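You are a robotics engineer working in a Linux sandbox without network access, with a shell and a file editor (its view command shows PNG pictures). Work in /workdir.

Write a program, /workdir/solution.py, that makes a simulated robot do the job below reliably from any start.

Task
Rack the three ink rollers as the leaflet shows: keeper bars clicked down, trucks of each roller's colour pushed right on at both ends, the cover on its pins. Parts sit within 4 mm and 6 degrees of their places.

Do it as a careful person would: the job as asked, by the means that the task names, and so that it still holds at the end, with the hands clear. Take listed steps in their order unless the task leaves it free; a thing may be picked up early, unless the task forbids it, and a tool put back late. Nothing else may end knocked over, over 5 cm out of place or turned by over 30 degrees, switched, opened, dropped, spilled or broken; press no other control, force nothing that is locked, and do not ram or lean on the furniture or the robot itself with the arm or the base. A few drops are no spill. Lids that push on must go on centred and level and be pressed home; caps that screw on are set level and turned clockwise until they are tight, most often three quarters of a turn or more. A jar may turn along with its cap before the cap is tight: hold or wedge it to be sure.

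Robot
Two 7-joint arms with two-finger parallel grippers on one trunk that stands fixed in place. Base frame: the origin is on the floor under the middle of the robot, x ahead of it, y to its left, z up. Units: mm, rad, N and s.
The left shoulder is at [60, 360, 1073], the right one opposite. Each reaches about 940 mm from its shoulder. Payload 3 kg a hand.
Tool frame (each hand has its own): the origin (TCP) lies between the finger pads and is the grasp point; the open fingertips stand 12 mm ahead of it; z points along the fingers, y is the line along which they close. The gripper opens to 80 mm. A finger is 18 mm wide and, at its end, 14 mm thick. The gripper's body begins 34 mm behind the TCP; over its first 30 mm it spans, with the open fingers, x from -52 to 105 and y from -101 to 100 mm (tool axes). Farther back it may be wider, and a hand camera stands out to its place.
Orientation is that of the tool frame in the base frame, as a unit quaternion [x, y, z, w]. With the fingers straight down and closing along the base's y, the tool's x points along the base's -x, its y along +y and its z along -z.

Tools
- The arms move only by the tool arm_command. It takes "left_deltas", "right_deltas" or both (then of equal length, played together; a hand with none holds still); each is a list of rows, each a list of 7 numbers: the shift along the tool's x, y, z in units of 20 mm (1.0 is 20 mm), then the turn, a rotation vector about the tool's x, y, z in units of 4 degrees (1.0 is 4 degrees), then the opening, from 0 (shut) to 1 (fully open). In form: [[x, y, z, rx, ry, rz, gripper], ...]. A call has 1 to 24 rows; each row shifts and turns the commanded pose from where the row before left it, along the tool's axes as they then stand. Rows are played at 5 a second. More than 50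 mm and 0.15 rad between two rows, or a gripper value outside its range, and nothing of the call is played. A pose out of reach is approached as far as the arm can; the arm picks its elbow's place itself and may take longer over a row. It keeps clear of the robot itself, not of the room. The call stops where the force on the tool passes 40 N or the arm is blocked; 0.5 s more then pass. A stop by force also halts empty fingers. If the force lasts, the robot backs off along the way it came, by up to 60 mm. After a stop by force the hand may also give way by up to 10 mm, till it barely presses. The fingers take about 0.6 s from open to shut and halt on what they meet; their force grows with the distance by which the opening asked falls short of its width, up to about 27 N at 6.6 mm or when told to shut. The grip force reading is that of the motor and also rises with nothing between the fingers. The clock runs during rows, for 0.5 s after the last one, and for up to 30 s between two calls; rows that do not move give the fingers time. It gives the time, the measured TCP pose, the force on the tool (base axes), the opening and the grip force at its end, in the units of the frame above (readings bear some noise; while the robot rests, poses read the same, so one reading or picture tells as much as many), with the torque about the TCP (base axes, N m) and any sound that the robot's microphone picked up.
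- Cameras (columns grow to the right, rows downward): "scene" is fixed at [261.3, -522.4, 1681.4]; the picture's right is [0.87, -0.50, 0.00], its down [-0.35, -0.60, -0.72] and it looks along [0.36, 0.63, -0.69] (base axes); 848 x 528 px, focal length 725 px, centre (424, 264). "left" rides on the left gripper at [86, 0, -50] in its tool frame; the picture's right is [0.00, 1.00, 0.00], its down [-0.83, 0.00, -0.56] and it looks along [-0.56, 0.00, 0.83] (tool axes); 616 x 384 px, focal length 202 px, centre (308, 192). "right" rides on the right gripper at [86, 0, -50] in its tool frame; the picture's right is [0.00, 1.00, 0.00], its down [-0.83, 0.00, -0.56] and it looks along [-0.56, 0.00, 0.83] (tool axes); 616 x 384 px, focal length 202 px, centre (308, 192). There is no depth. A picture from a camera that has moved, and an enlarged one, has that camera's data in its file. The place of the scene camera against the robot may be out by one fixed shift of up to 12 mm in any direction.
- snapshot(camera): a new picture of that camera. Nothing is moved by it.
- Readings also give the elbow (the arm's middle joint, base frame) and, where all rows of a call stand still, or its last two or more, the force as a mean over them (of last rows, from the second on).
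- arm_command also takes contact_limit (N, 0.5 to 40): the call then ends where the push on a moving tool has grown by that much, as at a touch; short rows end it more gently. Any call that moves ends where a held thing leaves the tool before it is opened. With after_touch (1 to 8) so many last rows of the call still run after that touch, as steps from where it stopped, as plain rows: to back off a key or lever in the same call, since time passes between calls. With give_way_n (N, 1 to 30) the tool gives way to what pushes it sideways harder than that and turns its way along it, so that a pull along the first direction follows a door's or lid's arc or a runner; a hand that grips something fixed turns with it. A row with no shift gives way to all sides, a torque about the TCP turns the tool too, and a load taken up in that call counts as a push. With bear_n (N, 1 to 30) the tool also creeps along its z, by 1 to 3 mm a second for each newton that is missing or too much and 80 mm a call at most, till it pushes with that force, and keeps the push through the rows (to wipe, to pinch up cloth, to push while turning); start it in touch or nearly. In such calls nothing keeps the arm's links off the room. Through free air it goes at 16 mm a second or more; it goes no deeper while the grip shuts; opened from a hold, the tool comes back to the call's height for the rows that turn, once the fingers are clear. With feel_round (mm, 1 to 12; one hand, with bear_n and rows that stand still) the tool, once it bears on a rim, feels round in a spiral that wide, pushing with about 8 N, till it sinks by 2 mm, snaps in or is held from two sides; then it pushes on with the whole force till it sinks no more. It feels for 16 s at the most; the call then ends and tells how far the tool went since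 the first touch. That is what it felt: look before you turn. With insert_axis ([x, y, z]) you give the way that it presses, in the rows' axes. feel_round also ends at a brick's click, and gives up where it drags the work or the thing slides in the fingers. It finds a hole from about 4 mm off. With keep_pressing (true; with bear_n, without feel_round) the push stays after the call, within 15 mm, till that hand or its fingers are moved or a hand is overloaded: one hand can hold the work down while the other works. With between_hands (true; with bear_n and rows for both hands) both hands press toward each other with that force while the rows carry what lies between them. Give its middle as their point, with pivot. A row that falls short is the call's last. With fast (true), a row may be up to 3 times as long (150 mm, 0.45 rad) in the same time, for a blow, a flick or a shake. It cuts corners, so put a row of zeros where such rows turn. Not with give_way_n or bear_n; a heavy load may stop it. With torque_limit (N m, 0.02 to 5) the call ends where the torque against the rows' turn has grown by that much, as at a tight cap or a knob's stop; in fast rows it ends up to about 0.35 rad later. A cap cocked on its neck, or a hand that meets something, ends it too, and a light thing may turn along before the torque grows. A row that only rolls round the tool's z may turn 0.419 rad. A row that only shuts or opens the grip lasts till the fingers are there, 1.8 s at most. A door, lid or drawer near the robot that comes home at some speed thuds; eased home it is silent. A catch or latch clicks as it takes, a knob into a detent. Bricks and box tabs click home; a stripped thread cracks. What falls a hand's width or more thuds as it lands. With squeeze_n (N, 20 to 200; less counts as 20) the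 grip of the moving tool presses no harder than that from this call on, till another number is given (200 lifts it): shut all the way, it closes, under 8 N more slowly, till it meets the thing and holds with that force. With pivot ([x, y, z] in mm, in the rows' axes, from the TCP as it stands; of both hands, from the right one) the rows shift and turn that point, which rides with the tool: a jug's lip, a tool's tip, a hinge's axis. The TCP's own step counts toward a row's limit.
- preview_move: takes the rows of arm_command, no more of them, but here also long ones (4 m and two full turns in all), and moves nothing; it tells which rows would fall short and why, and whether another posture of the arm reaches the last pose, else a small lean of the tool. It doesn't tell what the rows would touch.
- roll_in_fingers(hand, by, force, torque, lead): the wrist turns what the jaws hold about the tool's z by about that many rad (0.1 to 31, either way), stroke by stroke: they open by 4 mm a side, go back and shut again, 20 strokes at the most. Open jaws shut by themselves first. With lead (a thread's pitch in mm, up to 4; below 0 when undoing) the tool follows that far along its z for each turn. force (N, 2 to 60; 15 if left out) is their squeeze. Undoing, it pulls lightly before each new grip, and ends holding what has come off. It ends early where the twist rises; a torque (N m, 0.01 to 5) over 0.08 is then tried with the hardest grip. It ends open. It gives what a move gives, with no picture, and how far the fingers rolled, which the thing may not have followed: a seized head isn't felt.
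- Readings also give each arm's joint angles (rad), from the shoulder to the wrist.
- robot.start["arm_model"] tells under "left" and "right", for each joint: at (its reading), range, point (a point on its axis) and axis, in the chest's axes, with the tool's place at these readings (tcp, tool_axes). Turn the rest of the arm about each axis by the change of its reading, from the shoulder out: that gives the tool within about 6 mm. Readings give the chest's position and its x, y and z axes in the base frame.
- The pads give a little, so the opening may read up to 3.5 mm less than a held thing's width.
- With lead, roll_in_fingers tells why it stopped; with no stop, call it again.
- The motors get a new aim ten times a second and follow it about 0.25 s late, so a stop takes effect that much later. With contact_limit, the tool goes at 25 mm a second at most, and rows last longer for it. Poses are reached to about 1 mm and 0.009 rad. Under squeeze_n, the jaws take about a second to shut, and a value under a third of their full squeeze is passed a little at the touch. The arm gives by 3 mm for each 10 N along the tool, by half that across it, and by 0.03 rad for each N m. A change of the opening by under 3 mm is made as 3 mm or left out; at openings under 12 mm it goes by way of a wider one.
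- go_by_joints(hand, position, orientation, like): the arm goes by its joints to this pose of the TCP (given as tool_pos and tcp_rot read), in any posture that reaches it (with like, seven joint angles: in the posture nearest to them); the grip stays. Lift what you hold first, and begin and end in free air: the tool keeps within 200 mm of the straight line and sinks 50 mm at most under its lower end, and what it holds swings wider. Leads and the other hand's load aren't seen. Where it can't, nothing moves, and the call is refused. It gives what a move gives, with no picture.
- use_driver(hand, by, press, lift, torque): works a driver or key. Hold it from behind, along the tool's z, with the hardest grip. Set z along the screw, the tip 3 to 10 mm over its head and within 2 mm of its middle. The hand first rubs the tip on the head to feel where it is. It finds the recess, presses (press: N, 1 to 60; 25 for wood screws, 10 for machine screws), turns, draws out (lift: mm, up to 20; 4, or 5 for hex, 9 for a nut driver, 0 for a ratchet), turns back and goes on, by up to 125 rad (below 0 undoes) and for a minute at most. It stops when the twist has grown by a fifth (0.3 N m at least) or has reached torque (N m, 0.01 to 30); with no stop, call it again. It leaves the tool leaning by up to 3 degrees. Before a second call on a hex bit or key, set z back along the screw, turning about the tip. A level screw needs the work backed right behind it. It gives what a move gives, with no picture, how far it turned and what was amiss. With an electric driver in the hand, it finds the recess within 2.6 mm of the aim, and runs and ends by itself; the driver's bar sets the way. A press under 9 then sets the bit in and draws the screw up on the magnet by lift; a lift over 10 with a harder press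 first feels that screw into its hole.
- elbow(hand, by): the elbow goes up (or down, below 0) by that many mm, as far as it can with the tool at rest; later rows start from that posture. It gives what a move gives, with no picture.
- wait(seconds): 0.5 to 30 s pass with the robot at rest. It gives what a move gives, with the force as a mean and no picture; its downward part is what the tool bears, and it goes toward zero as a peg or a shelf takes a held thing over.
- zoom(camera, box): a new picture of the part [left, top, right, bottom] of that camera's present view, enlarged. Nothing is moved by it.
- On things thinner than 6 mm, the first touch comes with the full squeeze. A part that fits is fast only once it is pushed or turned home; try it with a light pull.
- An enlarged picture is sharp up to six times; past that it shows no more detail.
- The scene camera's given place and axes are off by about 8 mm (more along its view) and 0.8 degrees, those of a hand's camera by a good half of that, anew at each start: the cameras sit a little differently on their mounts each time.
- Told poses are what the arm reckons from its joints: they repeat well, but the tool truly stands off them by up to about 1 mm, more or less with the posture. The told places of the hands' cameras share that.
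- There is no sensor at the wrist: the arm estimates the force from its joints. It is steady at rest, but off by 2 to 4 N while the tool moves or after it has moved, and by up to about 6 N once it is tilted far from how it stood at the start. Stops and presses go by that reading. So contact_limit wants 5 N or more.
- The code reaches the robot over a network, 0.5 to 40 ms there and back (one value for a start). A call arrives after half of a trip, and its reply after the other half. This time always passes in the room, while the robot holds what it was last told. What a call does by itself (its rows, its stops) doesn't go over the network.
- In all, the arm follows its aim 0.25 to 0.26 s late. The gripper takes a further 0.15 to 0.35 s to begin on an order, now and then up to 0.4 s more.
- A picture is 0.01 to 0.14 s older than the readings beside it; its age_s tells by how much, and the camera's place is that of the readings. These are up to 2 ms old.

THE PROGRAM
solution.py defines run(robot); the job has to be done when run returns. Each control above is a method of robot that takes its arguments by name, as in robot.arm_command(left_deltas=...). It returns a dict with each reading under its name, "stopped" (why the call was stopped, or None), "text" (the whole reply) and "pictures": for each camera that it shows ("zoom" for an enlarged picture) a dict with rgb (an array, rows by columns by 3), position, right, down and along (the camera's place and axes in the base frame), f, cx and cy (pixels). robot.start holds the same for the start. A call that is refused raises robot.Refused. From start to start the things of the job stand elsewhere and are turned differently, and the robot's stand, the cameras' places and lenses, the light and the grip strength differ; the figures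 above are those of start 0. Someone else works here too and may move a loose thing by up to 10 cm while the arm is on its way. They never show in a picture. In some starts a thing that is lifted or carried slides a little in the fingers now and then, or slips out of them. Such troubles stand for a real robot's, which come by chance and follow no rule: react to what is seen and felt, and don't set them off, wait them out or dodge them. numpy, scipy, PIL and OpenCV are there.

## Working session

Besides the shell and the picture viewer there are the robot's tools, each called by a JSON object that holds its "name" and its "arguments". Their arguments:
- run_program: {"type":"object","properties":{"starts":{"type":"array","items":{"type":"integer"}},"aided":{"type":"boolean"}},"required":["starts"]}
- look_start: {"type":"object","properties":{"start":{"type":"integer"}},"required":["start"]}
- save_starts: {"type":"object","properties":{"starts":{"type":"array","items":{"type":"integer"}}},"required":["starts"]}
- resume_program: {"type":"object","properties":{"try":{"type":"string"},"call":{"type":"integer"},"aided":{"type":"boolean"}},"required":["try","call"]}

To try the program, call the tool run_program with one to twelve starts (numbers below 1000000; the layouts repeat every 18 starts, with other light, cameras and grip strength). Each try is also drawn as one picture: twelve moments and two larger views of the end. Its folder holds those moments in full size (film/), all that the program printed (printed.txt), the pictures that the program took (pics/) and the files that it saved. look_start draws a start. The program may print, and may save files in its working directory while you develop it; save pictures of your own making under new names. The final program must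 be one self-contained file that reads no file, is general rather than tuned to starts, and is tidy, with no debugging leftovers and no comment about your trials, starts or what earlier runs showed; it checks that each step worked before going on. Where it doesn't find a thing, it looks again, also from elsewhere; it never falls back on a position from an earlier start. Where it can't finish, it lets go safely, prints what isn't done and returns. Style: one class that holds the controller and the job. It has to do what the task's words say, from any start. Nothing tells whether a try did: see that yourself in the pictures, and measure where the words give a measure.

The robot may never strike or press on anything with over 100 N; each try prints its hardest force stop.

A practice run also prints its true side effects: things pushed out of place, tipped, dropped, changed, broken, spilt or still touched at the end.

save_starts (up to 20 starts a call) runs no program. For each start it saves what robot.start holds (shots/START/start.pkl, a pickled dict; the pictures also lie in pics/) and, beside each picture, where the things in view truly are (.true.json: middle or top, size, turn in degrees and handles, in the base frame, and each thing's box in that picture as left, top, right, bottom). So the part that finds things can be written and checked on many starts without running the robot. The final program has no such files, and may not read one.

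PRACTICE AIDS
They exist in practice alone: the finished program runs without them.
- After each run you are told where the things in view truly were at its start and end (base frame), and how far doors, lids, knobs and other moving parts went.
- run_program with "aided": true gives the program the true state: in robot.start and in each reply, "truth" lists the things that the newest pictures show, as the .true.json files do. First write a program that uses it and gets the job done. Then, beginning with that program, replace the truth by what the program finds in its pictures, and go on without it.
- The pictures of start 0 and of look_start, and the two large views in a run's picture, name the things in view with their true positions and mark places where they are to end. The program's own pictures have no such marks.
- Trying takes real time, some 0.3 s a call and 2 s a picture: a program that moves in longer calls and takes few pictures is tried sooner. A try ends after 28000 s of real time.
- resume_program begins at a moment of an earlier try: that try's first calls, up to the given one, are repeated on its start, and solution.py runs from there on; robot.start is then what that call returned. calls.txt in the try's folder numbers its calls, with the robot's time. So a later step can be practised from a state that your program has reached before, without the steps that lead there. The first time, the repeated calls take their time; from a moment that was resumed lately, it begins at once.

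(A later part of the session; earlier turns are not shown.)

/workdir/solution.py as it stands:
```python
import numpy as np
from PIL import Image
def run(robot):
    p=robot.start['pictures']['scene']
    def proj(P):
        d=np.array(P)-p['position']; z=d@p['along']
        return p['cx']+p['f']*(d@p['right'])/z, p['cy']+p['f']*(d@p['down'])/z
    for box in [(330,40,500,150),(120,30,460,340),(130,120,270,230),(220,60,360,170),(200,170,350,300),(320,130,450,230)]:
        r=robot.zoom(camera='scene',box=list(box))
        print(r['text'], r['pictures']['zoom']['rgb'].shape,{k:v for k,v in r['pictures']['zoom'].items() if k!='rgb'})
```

View /workdir/runs/002_start8/film.png

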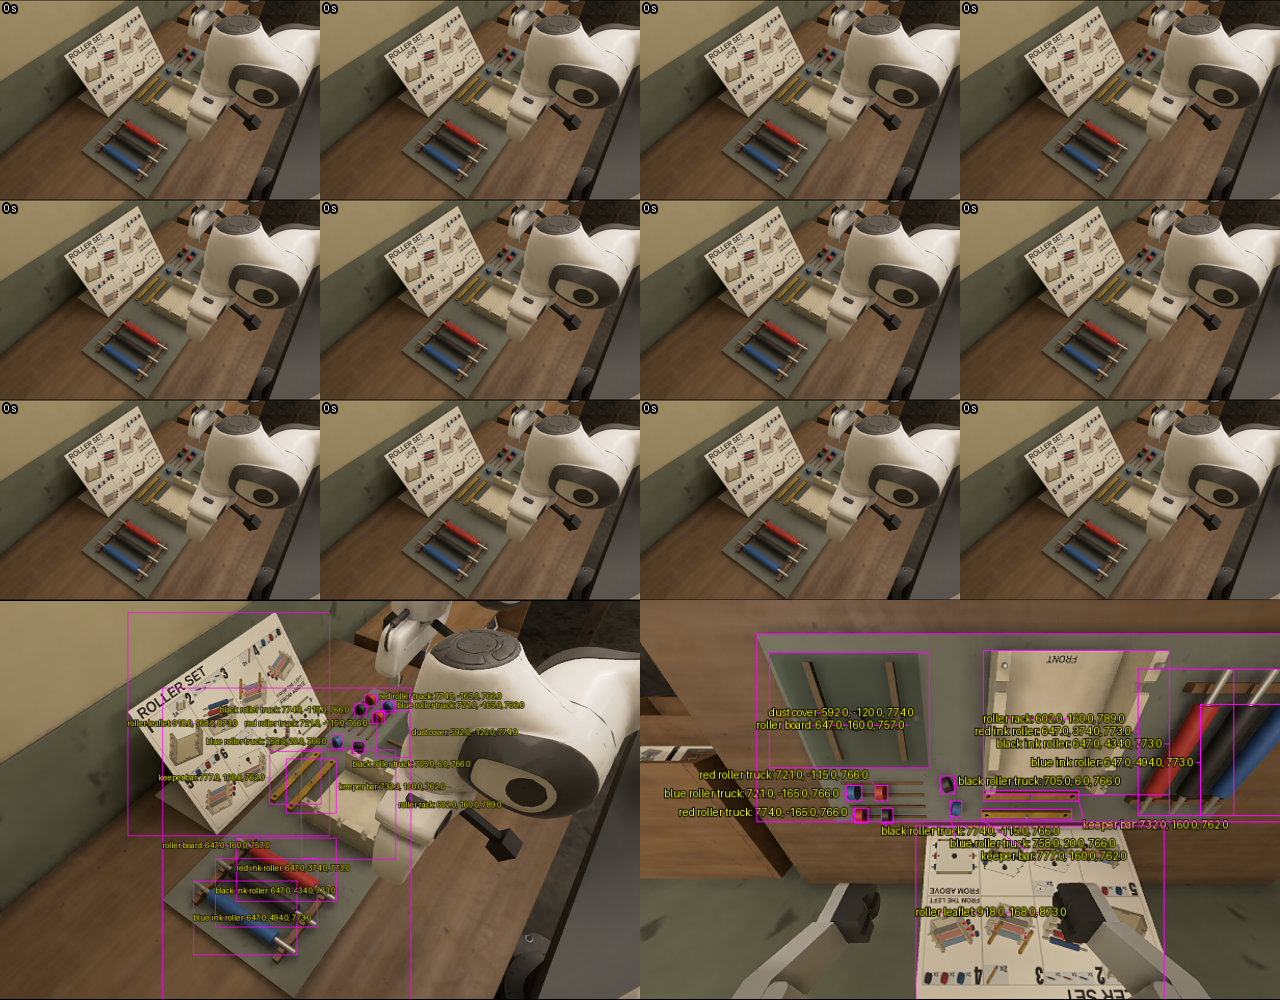

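```bash
cd /workdir; mkdir -p dev; cat > dev/base.py <<'E'
import numpy as np, cv2
from scipy.spatial.transform import Rotation as Rot
from PIL import Image
def down(yaw=0.0, pitch=0.0):
    """fingers down, yaw deg about z; pitch leans fingers forward"""
    R0=np.array([[-1,0,0],[0,1,0],[0,0,-1.]])
    return Rot.from_euler('z',yaw,degrees=True).as_matrix()@Rot.from_euler('y',-pitch,degrees=True).as_matrix()@R0
class B:
    def __init__(s,robot):
        s.robot=robot; s.r=robot.start; s.g={'left':1.0,'right':1.0}
    def pose(s,h):
        return np.array(s.r[h+'_tool_pos'],float),Rot.from_quat(s.r[h+'_tcp_rot']).as_matrix()
    def rows(s,h,p,R,g,step=45,ang=0.14):
        p0,R0=s.pose(h)
        if R is None: R=R0
        p=np.array(p,float)
        rv=Rot.from_matrix(R0.T@R).as_rotvec()
        n=max(1,int(np.ceil(max(np.linalg.norm(p-p0)/step,np.linalg.norm(rv)/ang))))
        rows=[];Rc=R0
        for i in range(n):
            d=Rc.T@((p-p0)/n)
            rows.append(list(d/20)+list(np.degrees(rv/n)/4)+[g])
            Rc=Rc@Rot.from_rotvec(rv/n).as_matrix()
        return rows
    def move(s,h,p,R=None,g=None,step=45,**kw):
        if g is not None: s.g[h]=g
        rows=s.rows(h,p,R,s.g[h],step)
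        for i in range(0,len(rows),24):
            s.r=s.robot.arm_command(**{h+'_deltas':rows[i:i+24]},**kw)
            if s.r['stopped']: print('stopped',s.r['stopped']);break
        q,_=s.pose(h)
        print(h,'to',np.round(p,1),'err',np.round(q-p,1),'F',s.r[h+'_force'],'pics',list(s.r.get('pictures',{})))
        return s.r
    def zoomat(s,cam,P,half,name=None):
        p=s.robot.snapshot(camera=cam)['pictures'][cam]
        d=np.array(P)-p['position']; z=d@p['along']
        u=p['cx']+p['f']*(d@p['right'])/z; v=p['cy']+p['f']*(d@p['down'])/z
        w=p['f']*half/z
        H,W=p['rgb'].shape[:2]
        box=[int(max(0,u-w)),int(max(0,v-w*H/W)),int(min(W,u+w)),int(min(H,v+w*H/W))]
        r=s.robot.zoom(camera=cam,box=box)
        print(name,box,r['text'][:200],r['pictures']['zoom']['rgb'].shape)
        if name: Image.fromarray(r['pictures']['zoom']['rgb']).save(name+'.png')
        return r['pictures']['zoom']
E
cat dev/base.py > solution.py; cat >> solution.py <<'E'
def run(robot):
    b=B(robot)
    b.move('right',[500,-300,1050],down())
    print(b.r['text'])
    b.move('left',[640,168,1010],down(0,15))
    b.zoomat('left',[890,168,873],260,'leaf')
    for i,y in enumerate([320,220,120,20]):
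        b.zoomat('left',[920,y,925],90,f'leafT{i}')
        b.zoomat('left',[860,y,815],90,f'leafB{i}')
    b.move('left',[560,160,900],down())
    b.zoomat('left',[602,160,800],150,'rack')
    b.zoomat('left',[602,240,810],100,'rackL')
    b.zoomat('left',[602,80,810],100,'rackR')
    b.zoomat('left',[670,80,815],30,'rackRp')
    b.zoomat('left',[600,80,815],30,'rackRs')
    b.move('left',[700,160,880],down())
    b.zoomat('left',[755,160,762],110,'bars')
    b.zoomat('left',[755,230,762],40,'barsE')
    b.zoomat('left',[755,160,762],40,'barsM')
    b.move('left',[680,60,880],down())
    b.zoomat('left',[730,10,766],60,'trucks')
    b.move('left',[600,434,900],down())
    b.zoomat('left',[647,434,773],200,'rollers')
    b.zoomat('left',[550,434,773],50,'rollersE')
    b.move('right',[600,-120,900],down())
    b.zoomat('right',[592,-120,774],150,'cover')
    b.zoomat('right',[750,-140,766],70,'trucks2')
E
```

```text
(no output)
```

{"name": "run_program", "arguments": {"starts": [8]}}

```text
start 8: the program ran to its end; ended at 15 s after 51 calls; force stops 0; side effects: none; picture: runs/003_start8/film.png
truly, at the start (base frame, mm): black ink roller middle [647.0, 434.0, 773.0], turned 0.0 degrees; black roller truck middle [705.0, 6.0, 766.0], turned 114.0 degrees; black roller truck middle [774.0, -115.0, 766.0], turned -90.0 degrees; red ink roller middle [647.0, 374.0, 773.0], turned 0.0 degrees; red roller truck middle [721.0, -115.0, 766.0], turned -90.0 degrees; red roller truck middle [774.0, -165.0, 766.0], turned -90.0 degrees; blue ink roller middle [647.0, 494.0, 773.0], turned 0.0 degrees; blue roller truck middle [721.0, -165.0, 766.0], turned -90.0 degrees; blue roller truck middle [758.0, 20.0, 766.0], turned 73.0 degrees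; dust cover middle [592.0, -120.0, 774.0], turned -90.0 degrees; keeper bar middle [732.0, 160.0, 762.0], turned 0.0 degrees; keeper bar middle [777.0, 160.0, 762.0], turned 0.0 degrees; roller rack middle [602.0, 160.0, 789.0], turned -90.0 degrees; roller board middle [647.0, 160.0, 757.0], turned -90.0 degrees; roller leaflet middle [918.0, 168.0, 873.0], turned -90.0 degrees
truly, at the end (base frame, mm): black ink roller middle [647.0, 434.0, 773.0], turned 0.0 degrees; black roller truck middle [705.0, 6.0, 766.0], turned 114.0 degrees; black roller truck middle [774.0, -115.0, 766.0], turned -90.0 degrees; red ink roller middle [647.0, 374.0, 773.0], turned 0.0 degrees; red roller truck middle [721.0, -115.0, 766.0], turned -90.0 degrees; red roller truck middle [774.0, -165.0, 766.0], turned -90.0 degrees; blue ink roller middle [647.0, 494.0, 773.0], turned 0.0 degrees; blue roller truck middle [721.0, -165.0, 766.0], turned -90.0 degrees; blue roller truck middle [758.0, 20.0, 766.0], turned 73.0 degrees; dust cover middle [592.0, -120.0, 774.0], turned -90.0 degrees; keeper bar middle [732.0, 160.0, 762.0], turned 0.0 degrees; keeper bar middle [777.0, 160.0, 762.0], turned 0.0 degrees; roller rack middle [602.0, 160.0, 789.0], turned -90.0 degrees; roller board middle [647.0, 160.0, 757.0], turned -90.0 degrees; roller leaflet middle [918.0, 168.0, 873.0], turned -90.0 degrees
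 tool's z of: [1.92, -4.538]
chest position: [0.0, 0.2, 1072.9]
chest axes: [[1.0, -0.0001, -0.0002], [0.0001, 1.0, -0.0002], [0.0002, 0.0002, 1.0]]
left to [ 640  168 1010] err [-0.2 -0.2 -0.1] F [0.3, 0.3, 0.3] pics []
leaf [166, 159, 451, 337] 2.16 times; it has an f, cx and cy of its own (384, 616, 3)
leafT0 [344, 251, 445, 314] 6.09 times; it has an f, cx and cy of its own (384, 616, 3)
leafB0 [341, 182, 436, 241] 6.48 times; it has an f, cx and cy of its own (384, 616, 3)
leafT1 [287, 251, 389, 315] 6.00 times; it has an f, cx and cy of its own (384, 616, 3)
leafB1 [288, 183, 383, 242] 6.48 times; it has an f, cx and cy of its own (384, 616, 3)
leafT2 [230, 252, 332, 315] 6.04 times; it has an f, cx and cy of its own (384, 616, 3)
leafB2 [235, 183, 330, 242] 6.48 times; it has an f, cx and cy of its own (384, 616, 3)
leafT3 [174, 252, 275, 315] 6.09 times; it has an f, cx and cy of its own (384, 616, 3)
leafB3 [182, 183, 277, 242] 6.48 times; it has an f, cx and cy of its own (384, 616, 3)
left to [560 160 900] err [-0.5 -0.4  0.1] F [-0.4, 0.1, 0.2] pics []
rack [155, 118, 463, 310] 2.00 times; it has an f, cx and cy of its own (384, 616, 3)
rackL [287, 155, 503, 289] 2.85 times; it has an f, cx and cy of its own (384, 616, 3)
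rackR [115, 154, 330, 288] 2.86 times; it has an f, cx and cy of its own (384, 616, 3)
rackRp [208, 254, 263, 288] 11.20 times; it has an f, cx and cy of its own (384, 616, 3)
rackRs [187, 202, 253, 244] 9.14 times; it has an f, cx and cy of its own (384, 616, 3)
left to [700 160 880] err [ 0.4  0.9 -0.1] F [-0.4, -0.1, 1.2] pics []
bars [206, 149, 410, 276] 3.02 times; it has an f, cx and cy of its own (384, 616, 3)
barsE [336, 190, 410, 237] 8.17 times; it has an f, cx and cy of its own (384, 616, 3)
barsM [271, 189, 345, 236] 8.17 times; it has an f, cx and cy of its own (384, 616, 3)
left to [680  60 880] err [ 0.5  0.4 -0.3] F [0.7, 0.3, -0.2] pics []
trucks [202, 174, 317, 246] 5.33 times; it has an f, cx and cy of its own (384, 616, 3)
left to [600 434 900] err [ 1.   0.  -1.5] F [1.0, 0.3, -0.4] pics []
rollers [125, 86, 494, 316] 1.67 times; it has an f, cx and cy of its own (384, 616, 3)
rollersE [247, 68, 369, 144] 5.05 times; it has an f, cx and cy of its own (384, 616, 3)
right to [ 600 -120  900] err [0.5 0.7 1.5] F [1.7, 0.4, -1.2] pics []
cover [148, 56, 465, 253] 1.94 times; it has an f, cx and cy of its own (384, 616, 3)
trucks2 [243, 226, 342, 288] 6.19 times; it has an f, cx and cy of its own (384, 616, 3)
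```

```bash
cd /workdir; ls runs/003_start8 runs/003_start8/*/ | head -120 | tr '\n' ' '; head -30 runs/003_start8/printed.txt
cat > dev/mont.py <<'E'
import sys
from PIL import Image
def mont(out,cols,files,rot=False,scale=1):
    ims=[Image.open(f).convert('RGB') for f in files]
    if rot: ims=[i.rotate(180) for i in ims]
    if scale!=1: ims=[i.resize((int(i.width*scale),int(i.height*scale)),Image.LANCZOS) for i in ims]
    w=max(i.width for i in ims);h=max(i.height for i in ims)
    W=Image.new('RGB',(w*cols,h*((len(ims)+cols-1)//cols)))
    for k,i in enumerate(ims): W.paste(i,((k%cols)*w,(k//cols)*h))
    W.save(out)
if __name__=='__main__':
    a=sys.argv[1:]
    rot='-r' in a; a=[x for x in a if x!='-r']
    sc=1
    for x in a:
        if x.startswith('-s'): sc=float(x[2:])
    a=[x for x in a if not x.startswith('-s')]
    mont(a[0],int(a[1]),a[2:],rot,sc)
E
```

```text
runs/003_start8: bars.png barsE.png barsM.png calls.txt cover.png film film.png leaf.png leafB0.png leafB1.png leafB2.png leafB3.png leafT0.png leafT1.png leafT2.png leafT3.png pics printed.txt rack.png rackL.png rackR.png rackRp.png rackRs.png rollers.png rollersE.png solution.py trucks.png trucks2.png  runs/003_start8/film/: 00_0s.png 01_0s.png 02_5s.png 03_5s.png 04_5s.png 05_5s.png 06_11s.png 07_11s.png 08_11s.png 09_11s.png 10_15s.png 11_15s.png  runs/003_start8/pics/: 000_left.json 000_left.png 000_right.json 000_right.png 000_scene.json 000_scene.png 003_left.json 003_left.png 004_zoom.json 004_zoom.png 005_left.json 005_left.png 006_zoom.json 006_zoom.png 007_left.json 007_left.png 008_zoom.json 008_zoom.png 009_left.json 009_left.png 010_zoom.json 010_zoom.png 011_left.json 011_left.png 012_zoom.json 012_zoom.png 013_left.json 013_left.png 015_zoom.json 015_zoom.png 016_left.json 016_left.png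 017_zoom.json 017_zoom.png 018_left.json 018_left.png 019_zoom.json 019_zoom.png 020_left.json 020_left.png 021_zoom.json 021_zoom.png 023_left.json 023_left.png 024_zoom.json 024_zoom.png 025_left.json 025_left.png 026_zoom.json 026_zoom.png 027_left.json 027_left.png 028_zoom.json 028_zoom.png 029_left.json 029_left.png 030_zoom.json 030_zoom.png 031_left.json 031_left.png 032_zoom.json 032_zoom.png 034_left.json 034_left.png 035_zoom.json 035_zoom.png 036_left.json 036_left.png 037_zoom.json 037_zoom.png 038_left.json 038_left.png 039_zoom.json 039_zoom.png 042_left.json right to [ 500 -300 1050] err [-0.4  0.  -0.5] F [2.8, 0.9, -1.4] pics []
time_s: 2.1
left_tool_pos: [415.0, 353.1, 1037.0]
left_tcp_rot: [0.0, 1.0, -0.001, 0.0]
left_force: [-0.1, 0.4, 0.1]
left_moment: [-0.1, 0.12, 0.09]
left_finger_gap: 79.9
left_finger_force: 0.1
left_joint angles: [0.033, -0.567, -0.012, 2.714, -0.007, 0.997, 0.026]
left_elbow: [-40.0, 363.9, 1384.0]
right_tool_pos: [499.6, -300.0, 1049.5]
right_tcp_rot: [-0.001, 1.0, 0.001, 0.001]
right_force: [2.8, 0.9, -1.4]
right_moment: [-0.07, 0.45, -0.05]
right_finger_gap: 79.9
right_finger_force: 0.2
right_joint angles: [0.276, -0.291, -0.136, 2.443, -0.044, 0.986, 0.168]
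right_elbow: [51.0, -374.2, 1399.1]
right joints allow a turn about the tool's z of: [1.92, -4.538]
chest position: [0.0, 0.2, 1072.9]
chest axes: [[1.0, -0.0001, -0.0002], [0.0001, 1.0, -0.0002], [0.0002, 0.0002, 1.0]]
left to [ 640  168 1010] err [-0.2 -0.2 -0.1] F [0.3, 0.3, 0.3] pics []
leaf [166, 159, 451, 337] 2.16 times; it has an f, cx and cy of its own (384, 616, 3)
leafT0 [344, 251, 445, 314] 6.09 times; it has an f, cx and cy of its own (384, 616, 3)
leafB0 [341, 182, 436, 241] 6.48 times; it has an f, cx and cy of its own (384, 616, 3)
leafT1 [287, 251, 389, 315] 6.00 times; it has an f, cx and cy of its own (384, 616, 3)
leafB1 [288, 183, 383, 242] 6.48 times; it has an f, cx and cy of its own (384, 616, 3)
leafT2 [230, 252, 332, 315] 6.04 times; it has an f, cx and cy of its own (384, 616, 3)
leafB2 [235, 183, 330, 242] 6.48 times; it has an f, cx and cy of its own (384, 616, 3)
leafT3 [174, 252, 275, 315] 6.09 times; it has an f, cx and cy of its own (384, 616, 3)
```

```bash
cd /workdir/runs/003_start8; python3 ../../dev/mont.py ../../tmp/a.png 2 -r leafT0.png leafT1.png leafT2.png leafT3.png leafB0.png leafB1.png leafB2.png leafB3.png;  python3 ../../dev/mont.py ../../tmp/b.png 3 -r rack.png rackL.png rackR.png rackRp.png rackRs.png bars.png barsE.png barsM.png trucks.png rollersE.png cover.png trucks2.png
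```

```text
(no output)
```

View /workdir/tmp/a.png

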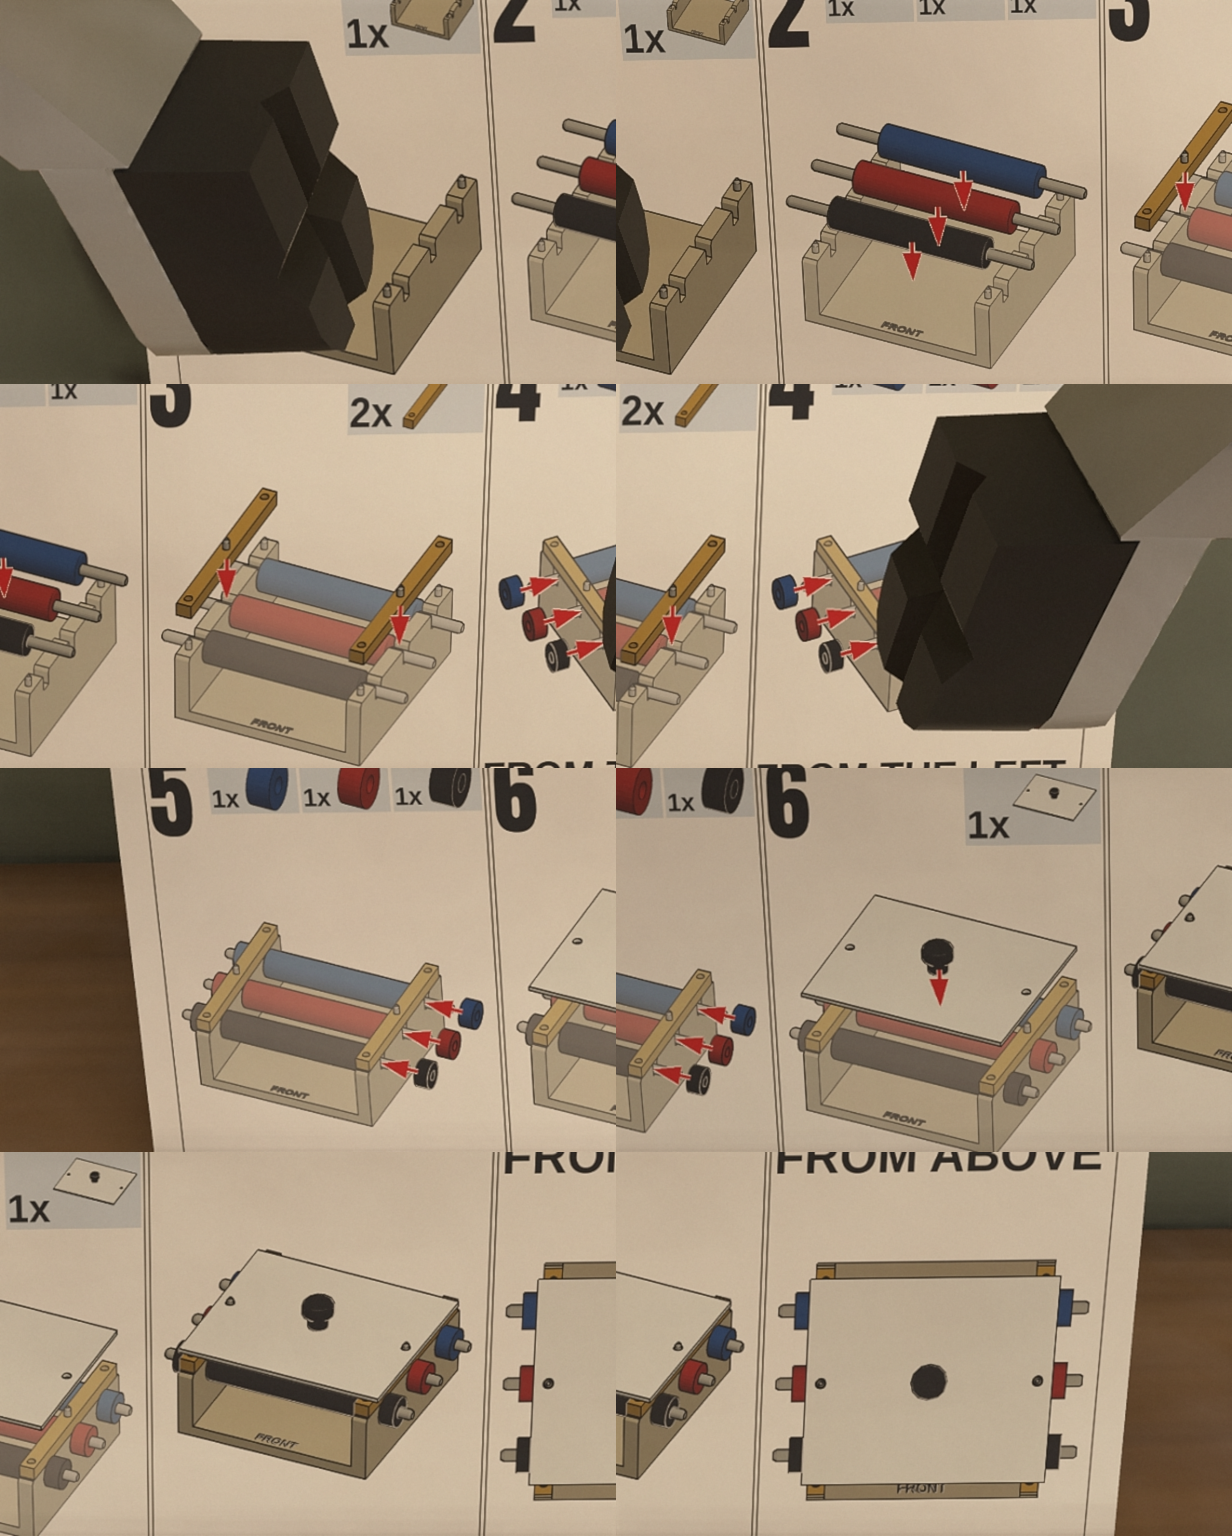

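View /workdir/tmp/b.png

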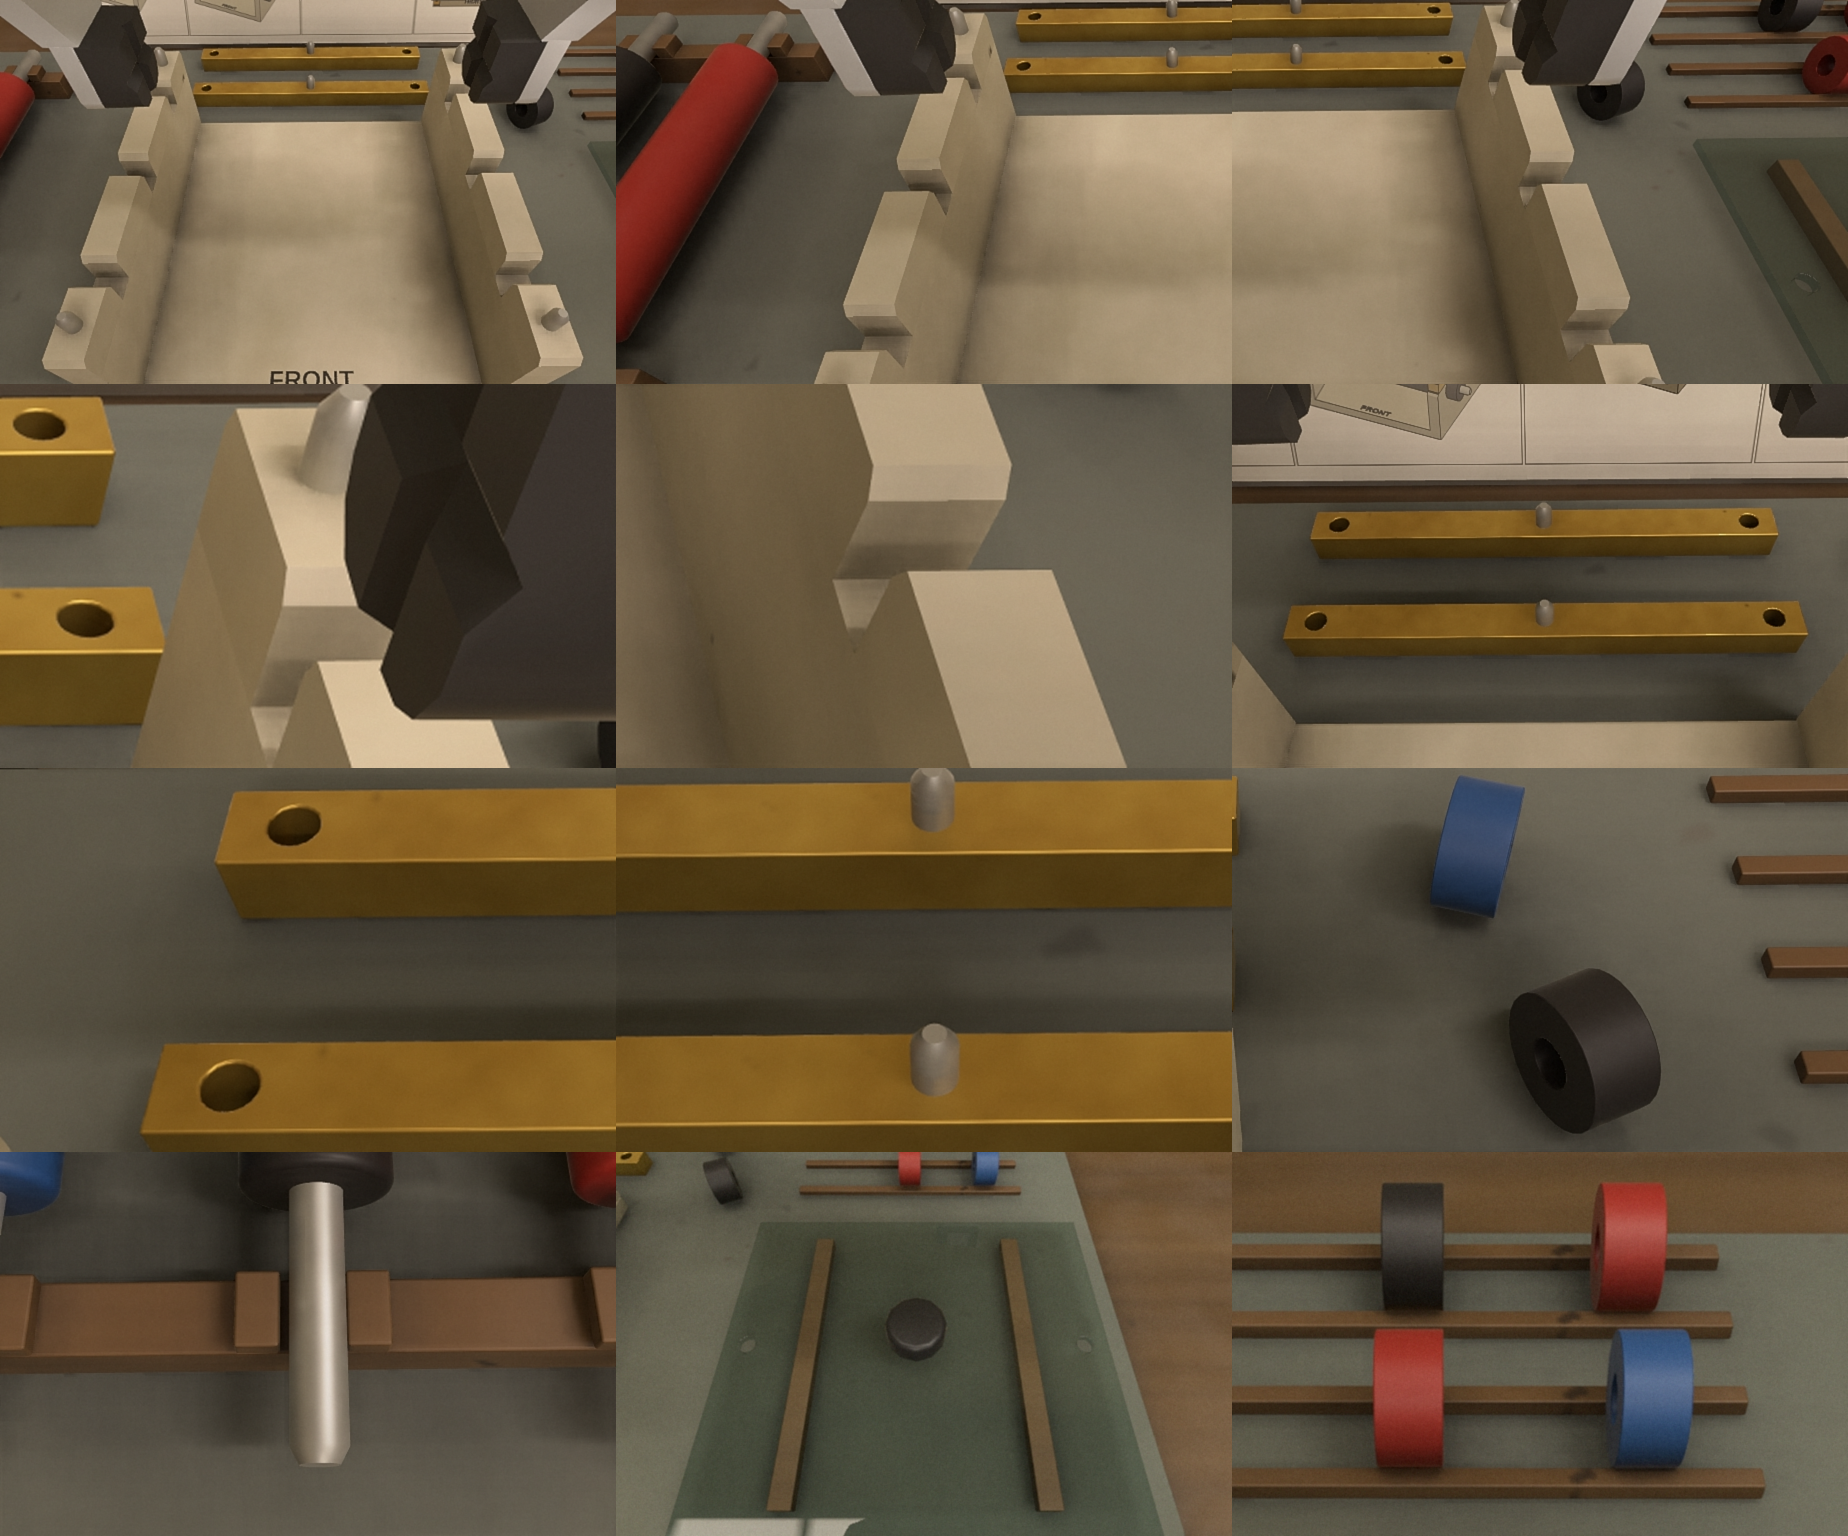

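```bash
cd /workdir; cat >> dev/base.py <<'E'
    def campose(s,h):
        p,R=s.pose(h)
        a=np.array([-0.5634,0,0.8262]); d=np.array([-0.8262,0,-0.5634])
        return p+R@np.array([86.4,0,-50.5]),R@np.array([0,1.,0]),R@d,R@a
    def shot(s,h,pts,name):
        import pickle
        c,r,d,a=s.campose(h); f=s.robot.start['pictures'][h]['f'] if 'pictures' in s.robot.start and h in s.robot.start['pictures'] else 202
        D=np.array(pts,float)-c; z=D@a
        u=308+f*(D@r)/z; v=192+f*(D@d)/z
        box=[max(0,u.min()),max(0,v.min()),min(616,u.max()),min(384,v.max())]
        p=s.robot.zoom(camera=h,box=[int(round(x)) for x in box])['pictures']['zoom']
        p=dict(p); p['tool']=s.pose(h); p['gap']=s.r[h+'_finger_gap']; p['hand']=h; p['q']=s.r[h+'_joint angles']
        pickle.dump(p,open(name+'.pkl','wb')); Image.fromarray(p['rgb']).save(name+'.png')
        return p
    def grip(s,h,g,n=4,**kw):
        s.g[h]=g
        s.r=s.robot.arm_command(**{h+'_deltas':[[0,0,0,0,0,0,g]]*n},**kw)
        print('grip',g,s.r[h+'_finger_gap'],s.r[h+'_finger_force'],s.r['stopped'])
def box(c,h):
    return [np.array(c)+np.array(h)*[a,b,d] for a in(-1,1) for b in(-1,1) for d in(-1,1)]
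E
cat dev/base.py > solution.py; cat >> solution.py <<'E'
def run(robot):
    b=B(robot)
    b.move('right',[500,-300,1050],down())
    b.move('left',[420,300,900],down())
    for g in [1,0.6,0.25,0]:
        b.grip('left',g)
        p,R=b.pose('left')
        for sgn in (-1,1):
            b.shot('left',[p+R@q for q in box([0,sgn*(g*40+8),-2],[11,12,17])],f'fing_{int(g*80)}_{sgn+1}')
    b.grip('left',1)
    k=0
    for pos,yaw,pitch in [([620,160,930],0,-15),([620,160,930],90,-15),([620,160,930],-90,-15),([620,160,930],45,-15),([620,160,930],-45,-15),([602,320,880],-90,15),([602,60,900],90,10),([520,160,900],0,10)]:
        b.move('left',pos,down(yaw,pitch)) if abs(yaw)<91 and k not in (2,6) else (b.move('left',[pos[0],pos[1],950],down(0,0)),b.move('left',pos,down(yaw,pitch)))
        b.shot('left',box([602,160,790],[100,100,40]),f'rack{k}')
        b.shot('left',box([602,243,812],[100,12,16]),f'rackL{k}')
        b.shot('left',box([602,77,812],[100,12,16]),f'rackR{k}')
        k+=1
    # push on the rack
    b.move('left',[602,285,900],down(0),g=0)
    b.move('left',[602,275,800],down(0))
    for i in range(6):
        b.move('left',[602,268-4*i,800],down(0),contact_limit=20)
        print(b.r['text'][:0])
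    b.move('left',[602,285,900],down(0))
E
```

```text
(no output)
```

{"name": "run_program", "arguments": {"starts": [8]}}

```text
start 8: the program ran to its end; ended at 56 s after 58 calls; force stops 1, the hardest at 50 N; side effects: none; picture: runs/004_start8/film.png
truly, at the start (base frame, mm): black ink roller middle [647.0, 434.0, 773.0], turned 0.0 degrees; black roller truck middle [705.0, 6.0, 766.0], turned 114.0 degrees; black roller truck middle [774.0, -115.0, 766.0], turned -90.0 degrees; red ink roller middle [647.0, 374.0, 773.0], turned 0.0 degrees; red roller truck middle [721.0, -115.0, 766.0], turned -90.0 degrees; red roller truck middle [774.0, -165.0, 766.0], turned -90.0 degrees; blue ink roller middle [647.0, 494.0, 773.0], turned 0.0 degrees; blue roller truck middle [721.0, -165.0, 766.0], turned -90.0 degrees; blue roller truck middle [758.0, 20.0, 766.0], turned 73.0 degrees; dust cover middle [592.0, -120.0, 774.0], turned -90.0 degrees; keeper bar middle [732.0, 160.0, 762.0], turned 0.0 degrees; keeper bar middle [777.0, 160.0, 762.0], turned 0.0 degrees; roller rack middle [602.0, 160.0, 789.0], turned -90.0 degrees; roller board middle [647.0, 160.0, 757.0], turned -90.0 degrees; roller leaflet middle [918.0, 168.0, 873.0], turned -90.0 degrees
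truly, at the end (base frame, mm): black ink roller middle [647.0, 433.0, 773.0], turned 0.0 degrees; black roller truck middle [708.0, 6.0, 766.0], turned 115.0 degrees; black roller truck middle [775.0, -116.0, 766.0], turned -90.0 degrees; red ink roller middle [647.0, 373.0, 773.0], turned 0.0 degrees; red roller truck middle [722.0, -116.0, 766.0], turned -90.0 degrees; red roller truck middle [775.0, -166.0, 766.0], turned -90.0 degrees; blue ink roller middle [647.0, 493.0, 773.0], turned 0.0 degrees; blue roller truck middle [722.0, -166.0, 766.0], turned -90.0 degrees; blue roller truck middle [761.0, 18.0, 766.0], turned 73.0 degrees; dust cover middle [592.0, -121.0, 774.0], turned -90.0 degrees; keeper bar middle [732.0, 159.0, 762.0], turned 0.0 degrees; keeper bar middle [777.0, 159.0, 762.0], turned 0.0 degrees; roller rack middle [603.0, 140.0, 789.0], turned -90.0 degrees; roller board middle [647.0, 159.0, 757.0], turned -90.0 degrees; roller leaflet middle [918.0, 168.0, 873.0], turned -90.0 degrees
right to [ 500 -300 1050] err [ 0.1  1.5 -0.4] F [2.6, 0.4, -1.8] pics []
left to [420 300 900] err [-1.  -0.4 -0.1] F [-0.4, 0.3, 0.9] pics []
grip 1 79.9 0.0 None
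grip 0.6 48.1 0.1 None
grip 0.25 20.0 0.0 None
grip 0 0.0 34.2 None
grip 1 79.9 0.1 None
left to [620 160 930] err [ 0.  -0.6  0. ] F [-2.1, 0.6, 0.2] pics []
left to [620 160 930] err [ 1.2 -0.1 -0.1] F [0.3, -0.6, -0.1] pics []
left to [620 160 950] err [-1.   0.3 -0.4] F [-0.2, -0.7, -0.1] pics []
left to [620 160 930] err [ 0.4 -0.2  0. ] F [0.1, 0.6, -0.3] pics []
left to [620 160 930] err [-0.4  0.3  1. ] F [-0.2, -0.2, 1.0] pics []
left to [620 160 930] err [ 0.6 -0.5 -0.6] F [-0.9, 0.4, -0.4] pics []
left to [602 320 880] err [-1.2 -0.5  0.3] F [-0.8, -0.3, 0.2] pics []
left to [602  60 950] err [ 2.   0.7 -1.9] F [-0.1, 1.1, -0.9] pics []
left to [602  60 900] err [0.7 1.6 0.2] F [0.4, -1.1, -0.4] pics []
left to [520 160 900] err [-0.8 -1.6 -0.2] F [1.3, -0.1, -0.6] pics []
left to [602 285 900] err [ 0.7 -0.9  0.5] F [-0.8, -0.9, 0.0] pics []
left to [602 275 800] err [ 0.7  0.9 -0.3] F [-0.9, -0.2, -0.2] pics []
left to [602 268 800] err [0.5 3.9 0.5] F [0.2, 10.7, 0.5] pics []

left to [602 264 800] err [0.5 3.4 2.7] F [-2.2, 17.8, 6.2] pics []

stopped stopped in row 1 (left hand): the force on the tool changed by as much as was asked; the commanded pose now lies on the row's line, as far along as the tool got
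left to [602 260 800] err [0.5 4.  2.2] F [-0.6, 0.0, -0.1] pics []

left to [602 256 800] err [0.6 8.4 1.3] F [0.9, 14.7, 4.9] pics []

left to [602 252 800] err [0.1 4.  2.2] F [0.7, 22.8, 11.1] pics []

stopped stopped in row 1 (left hand): the force on the tool passed its limit at 50 N (the readings are from after the stop); the commanded pose is now the measured one
left to [602 248 800] err [1.4 1.9 3.1] F [-2.2, 7.5, 4.9] pics []

left to [602 285 900] err [-0.6 -0.8  0.4] F [-0.5, -0.6, -0.4] pics []
```

```bash
cd /workdir/runs/004_start8; python3 ../../dev/mont.py ../../tmp/a.png 3 fing_80_0.png fing_48_0.png fing_20_0.png fing_0_0.png fing_80_2.png rack1.png rack3.png rackL1.png rackL5.png rackR5.png rackR6.png rack7.png
```

```text
(no output)
```

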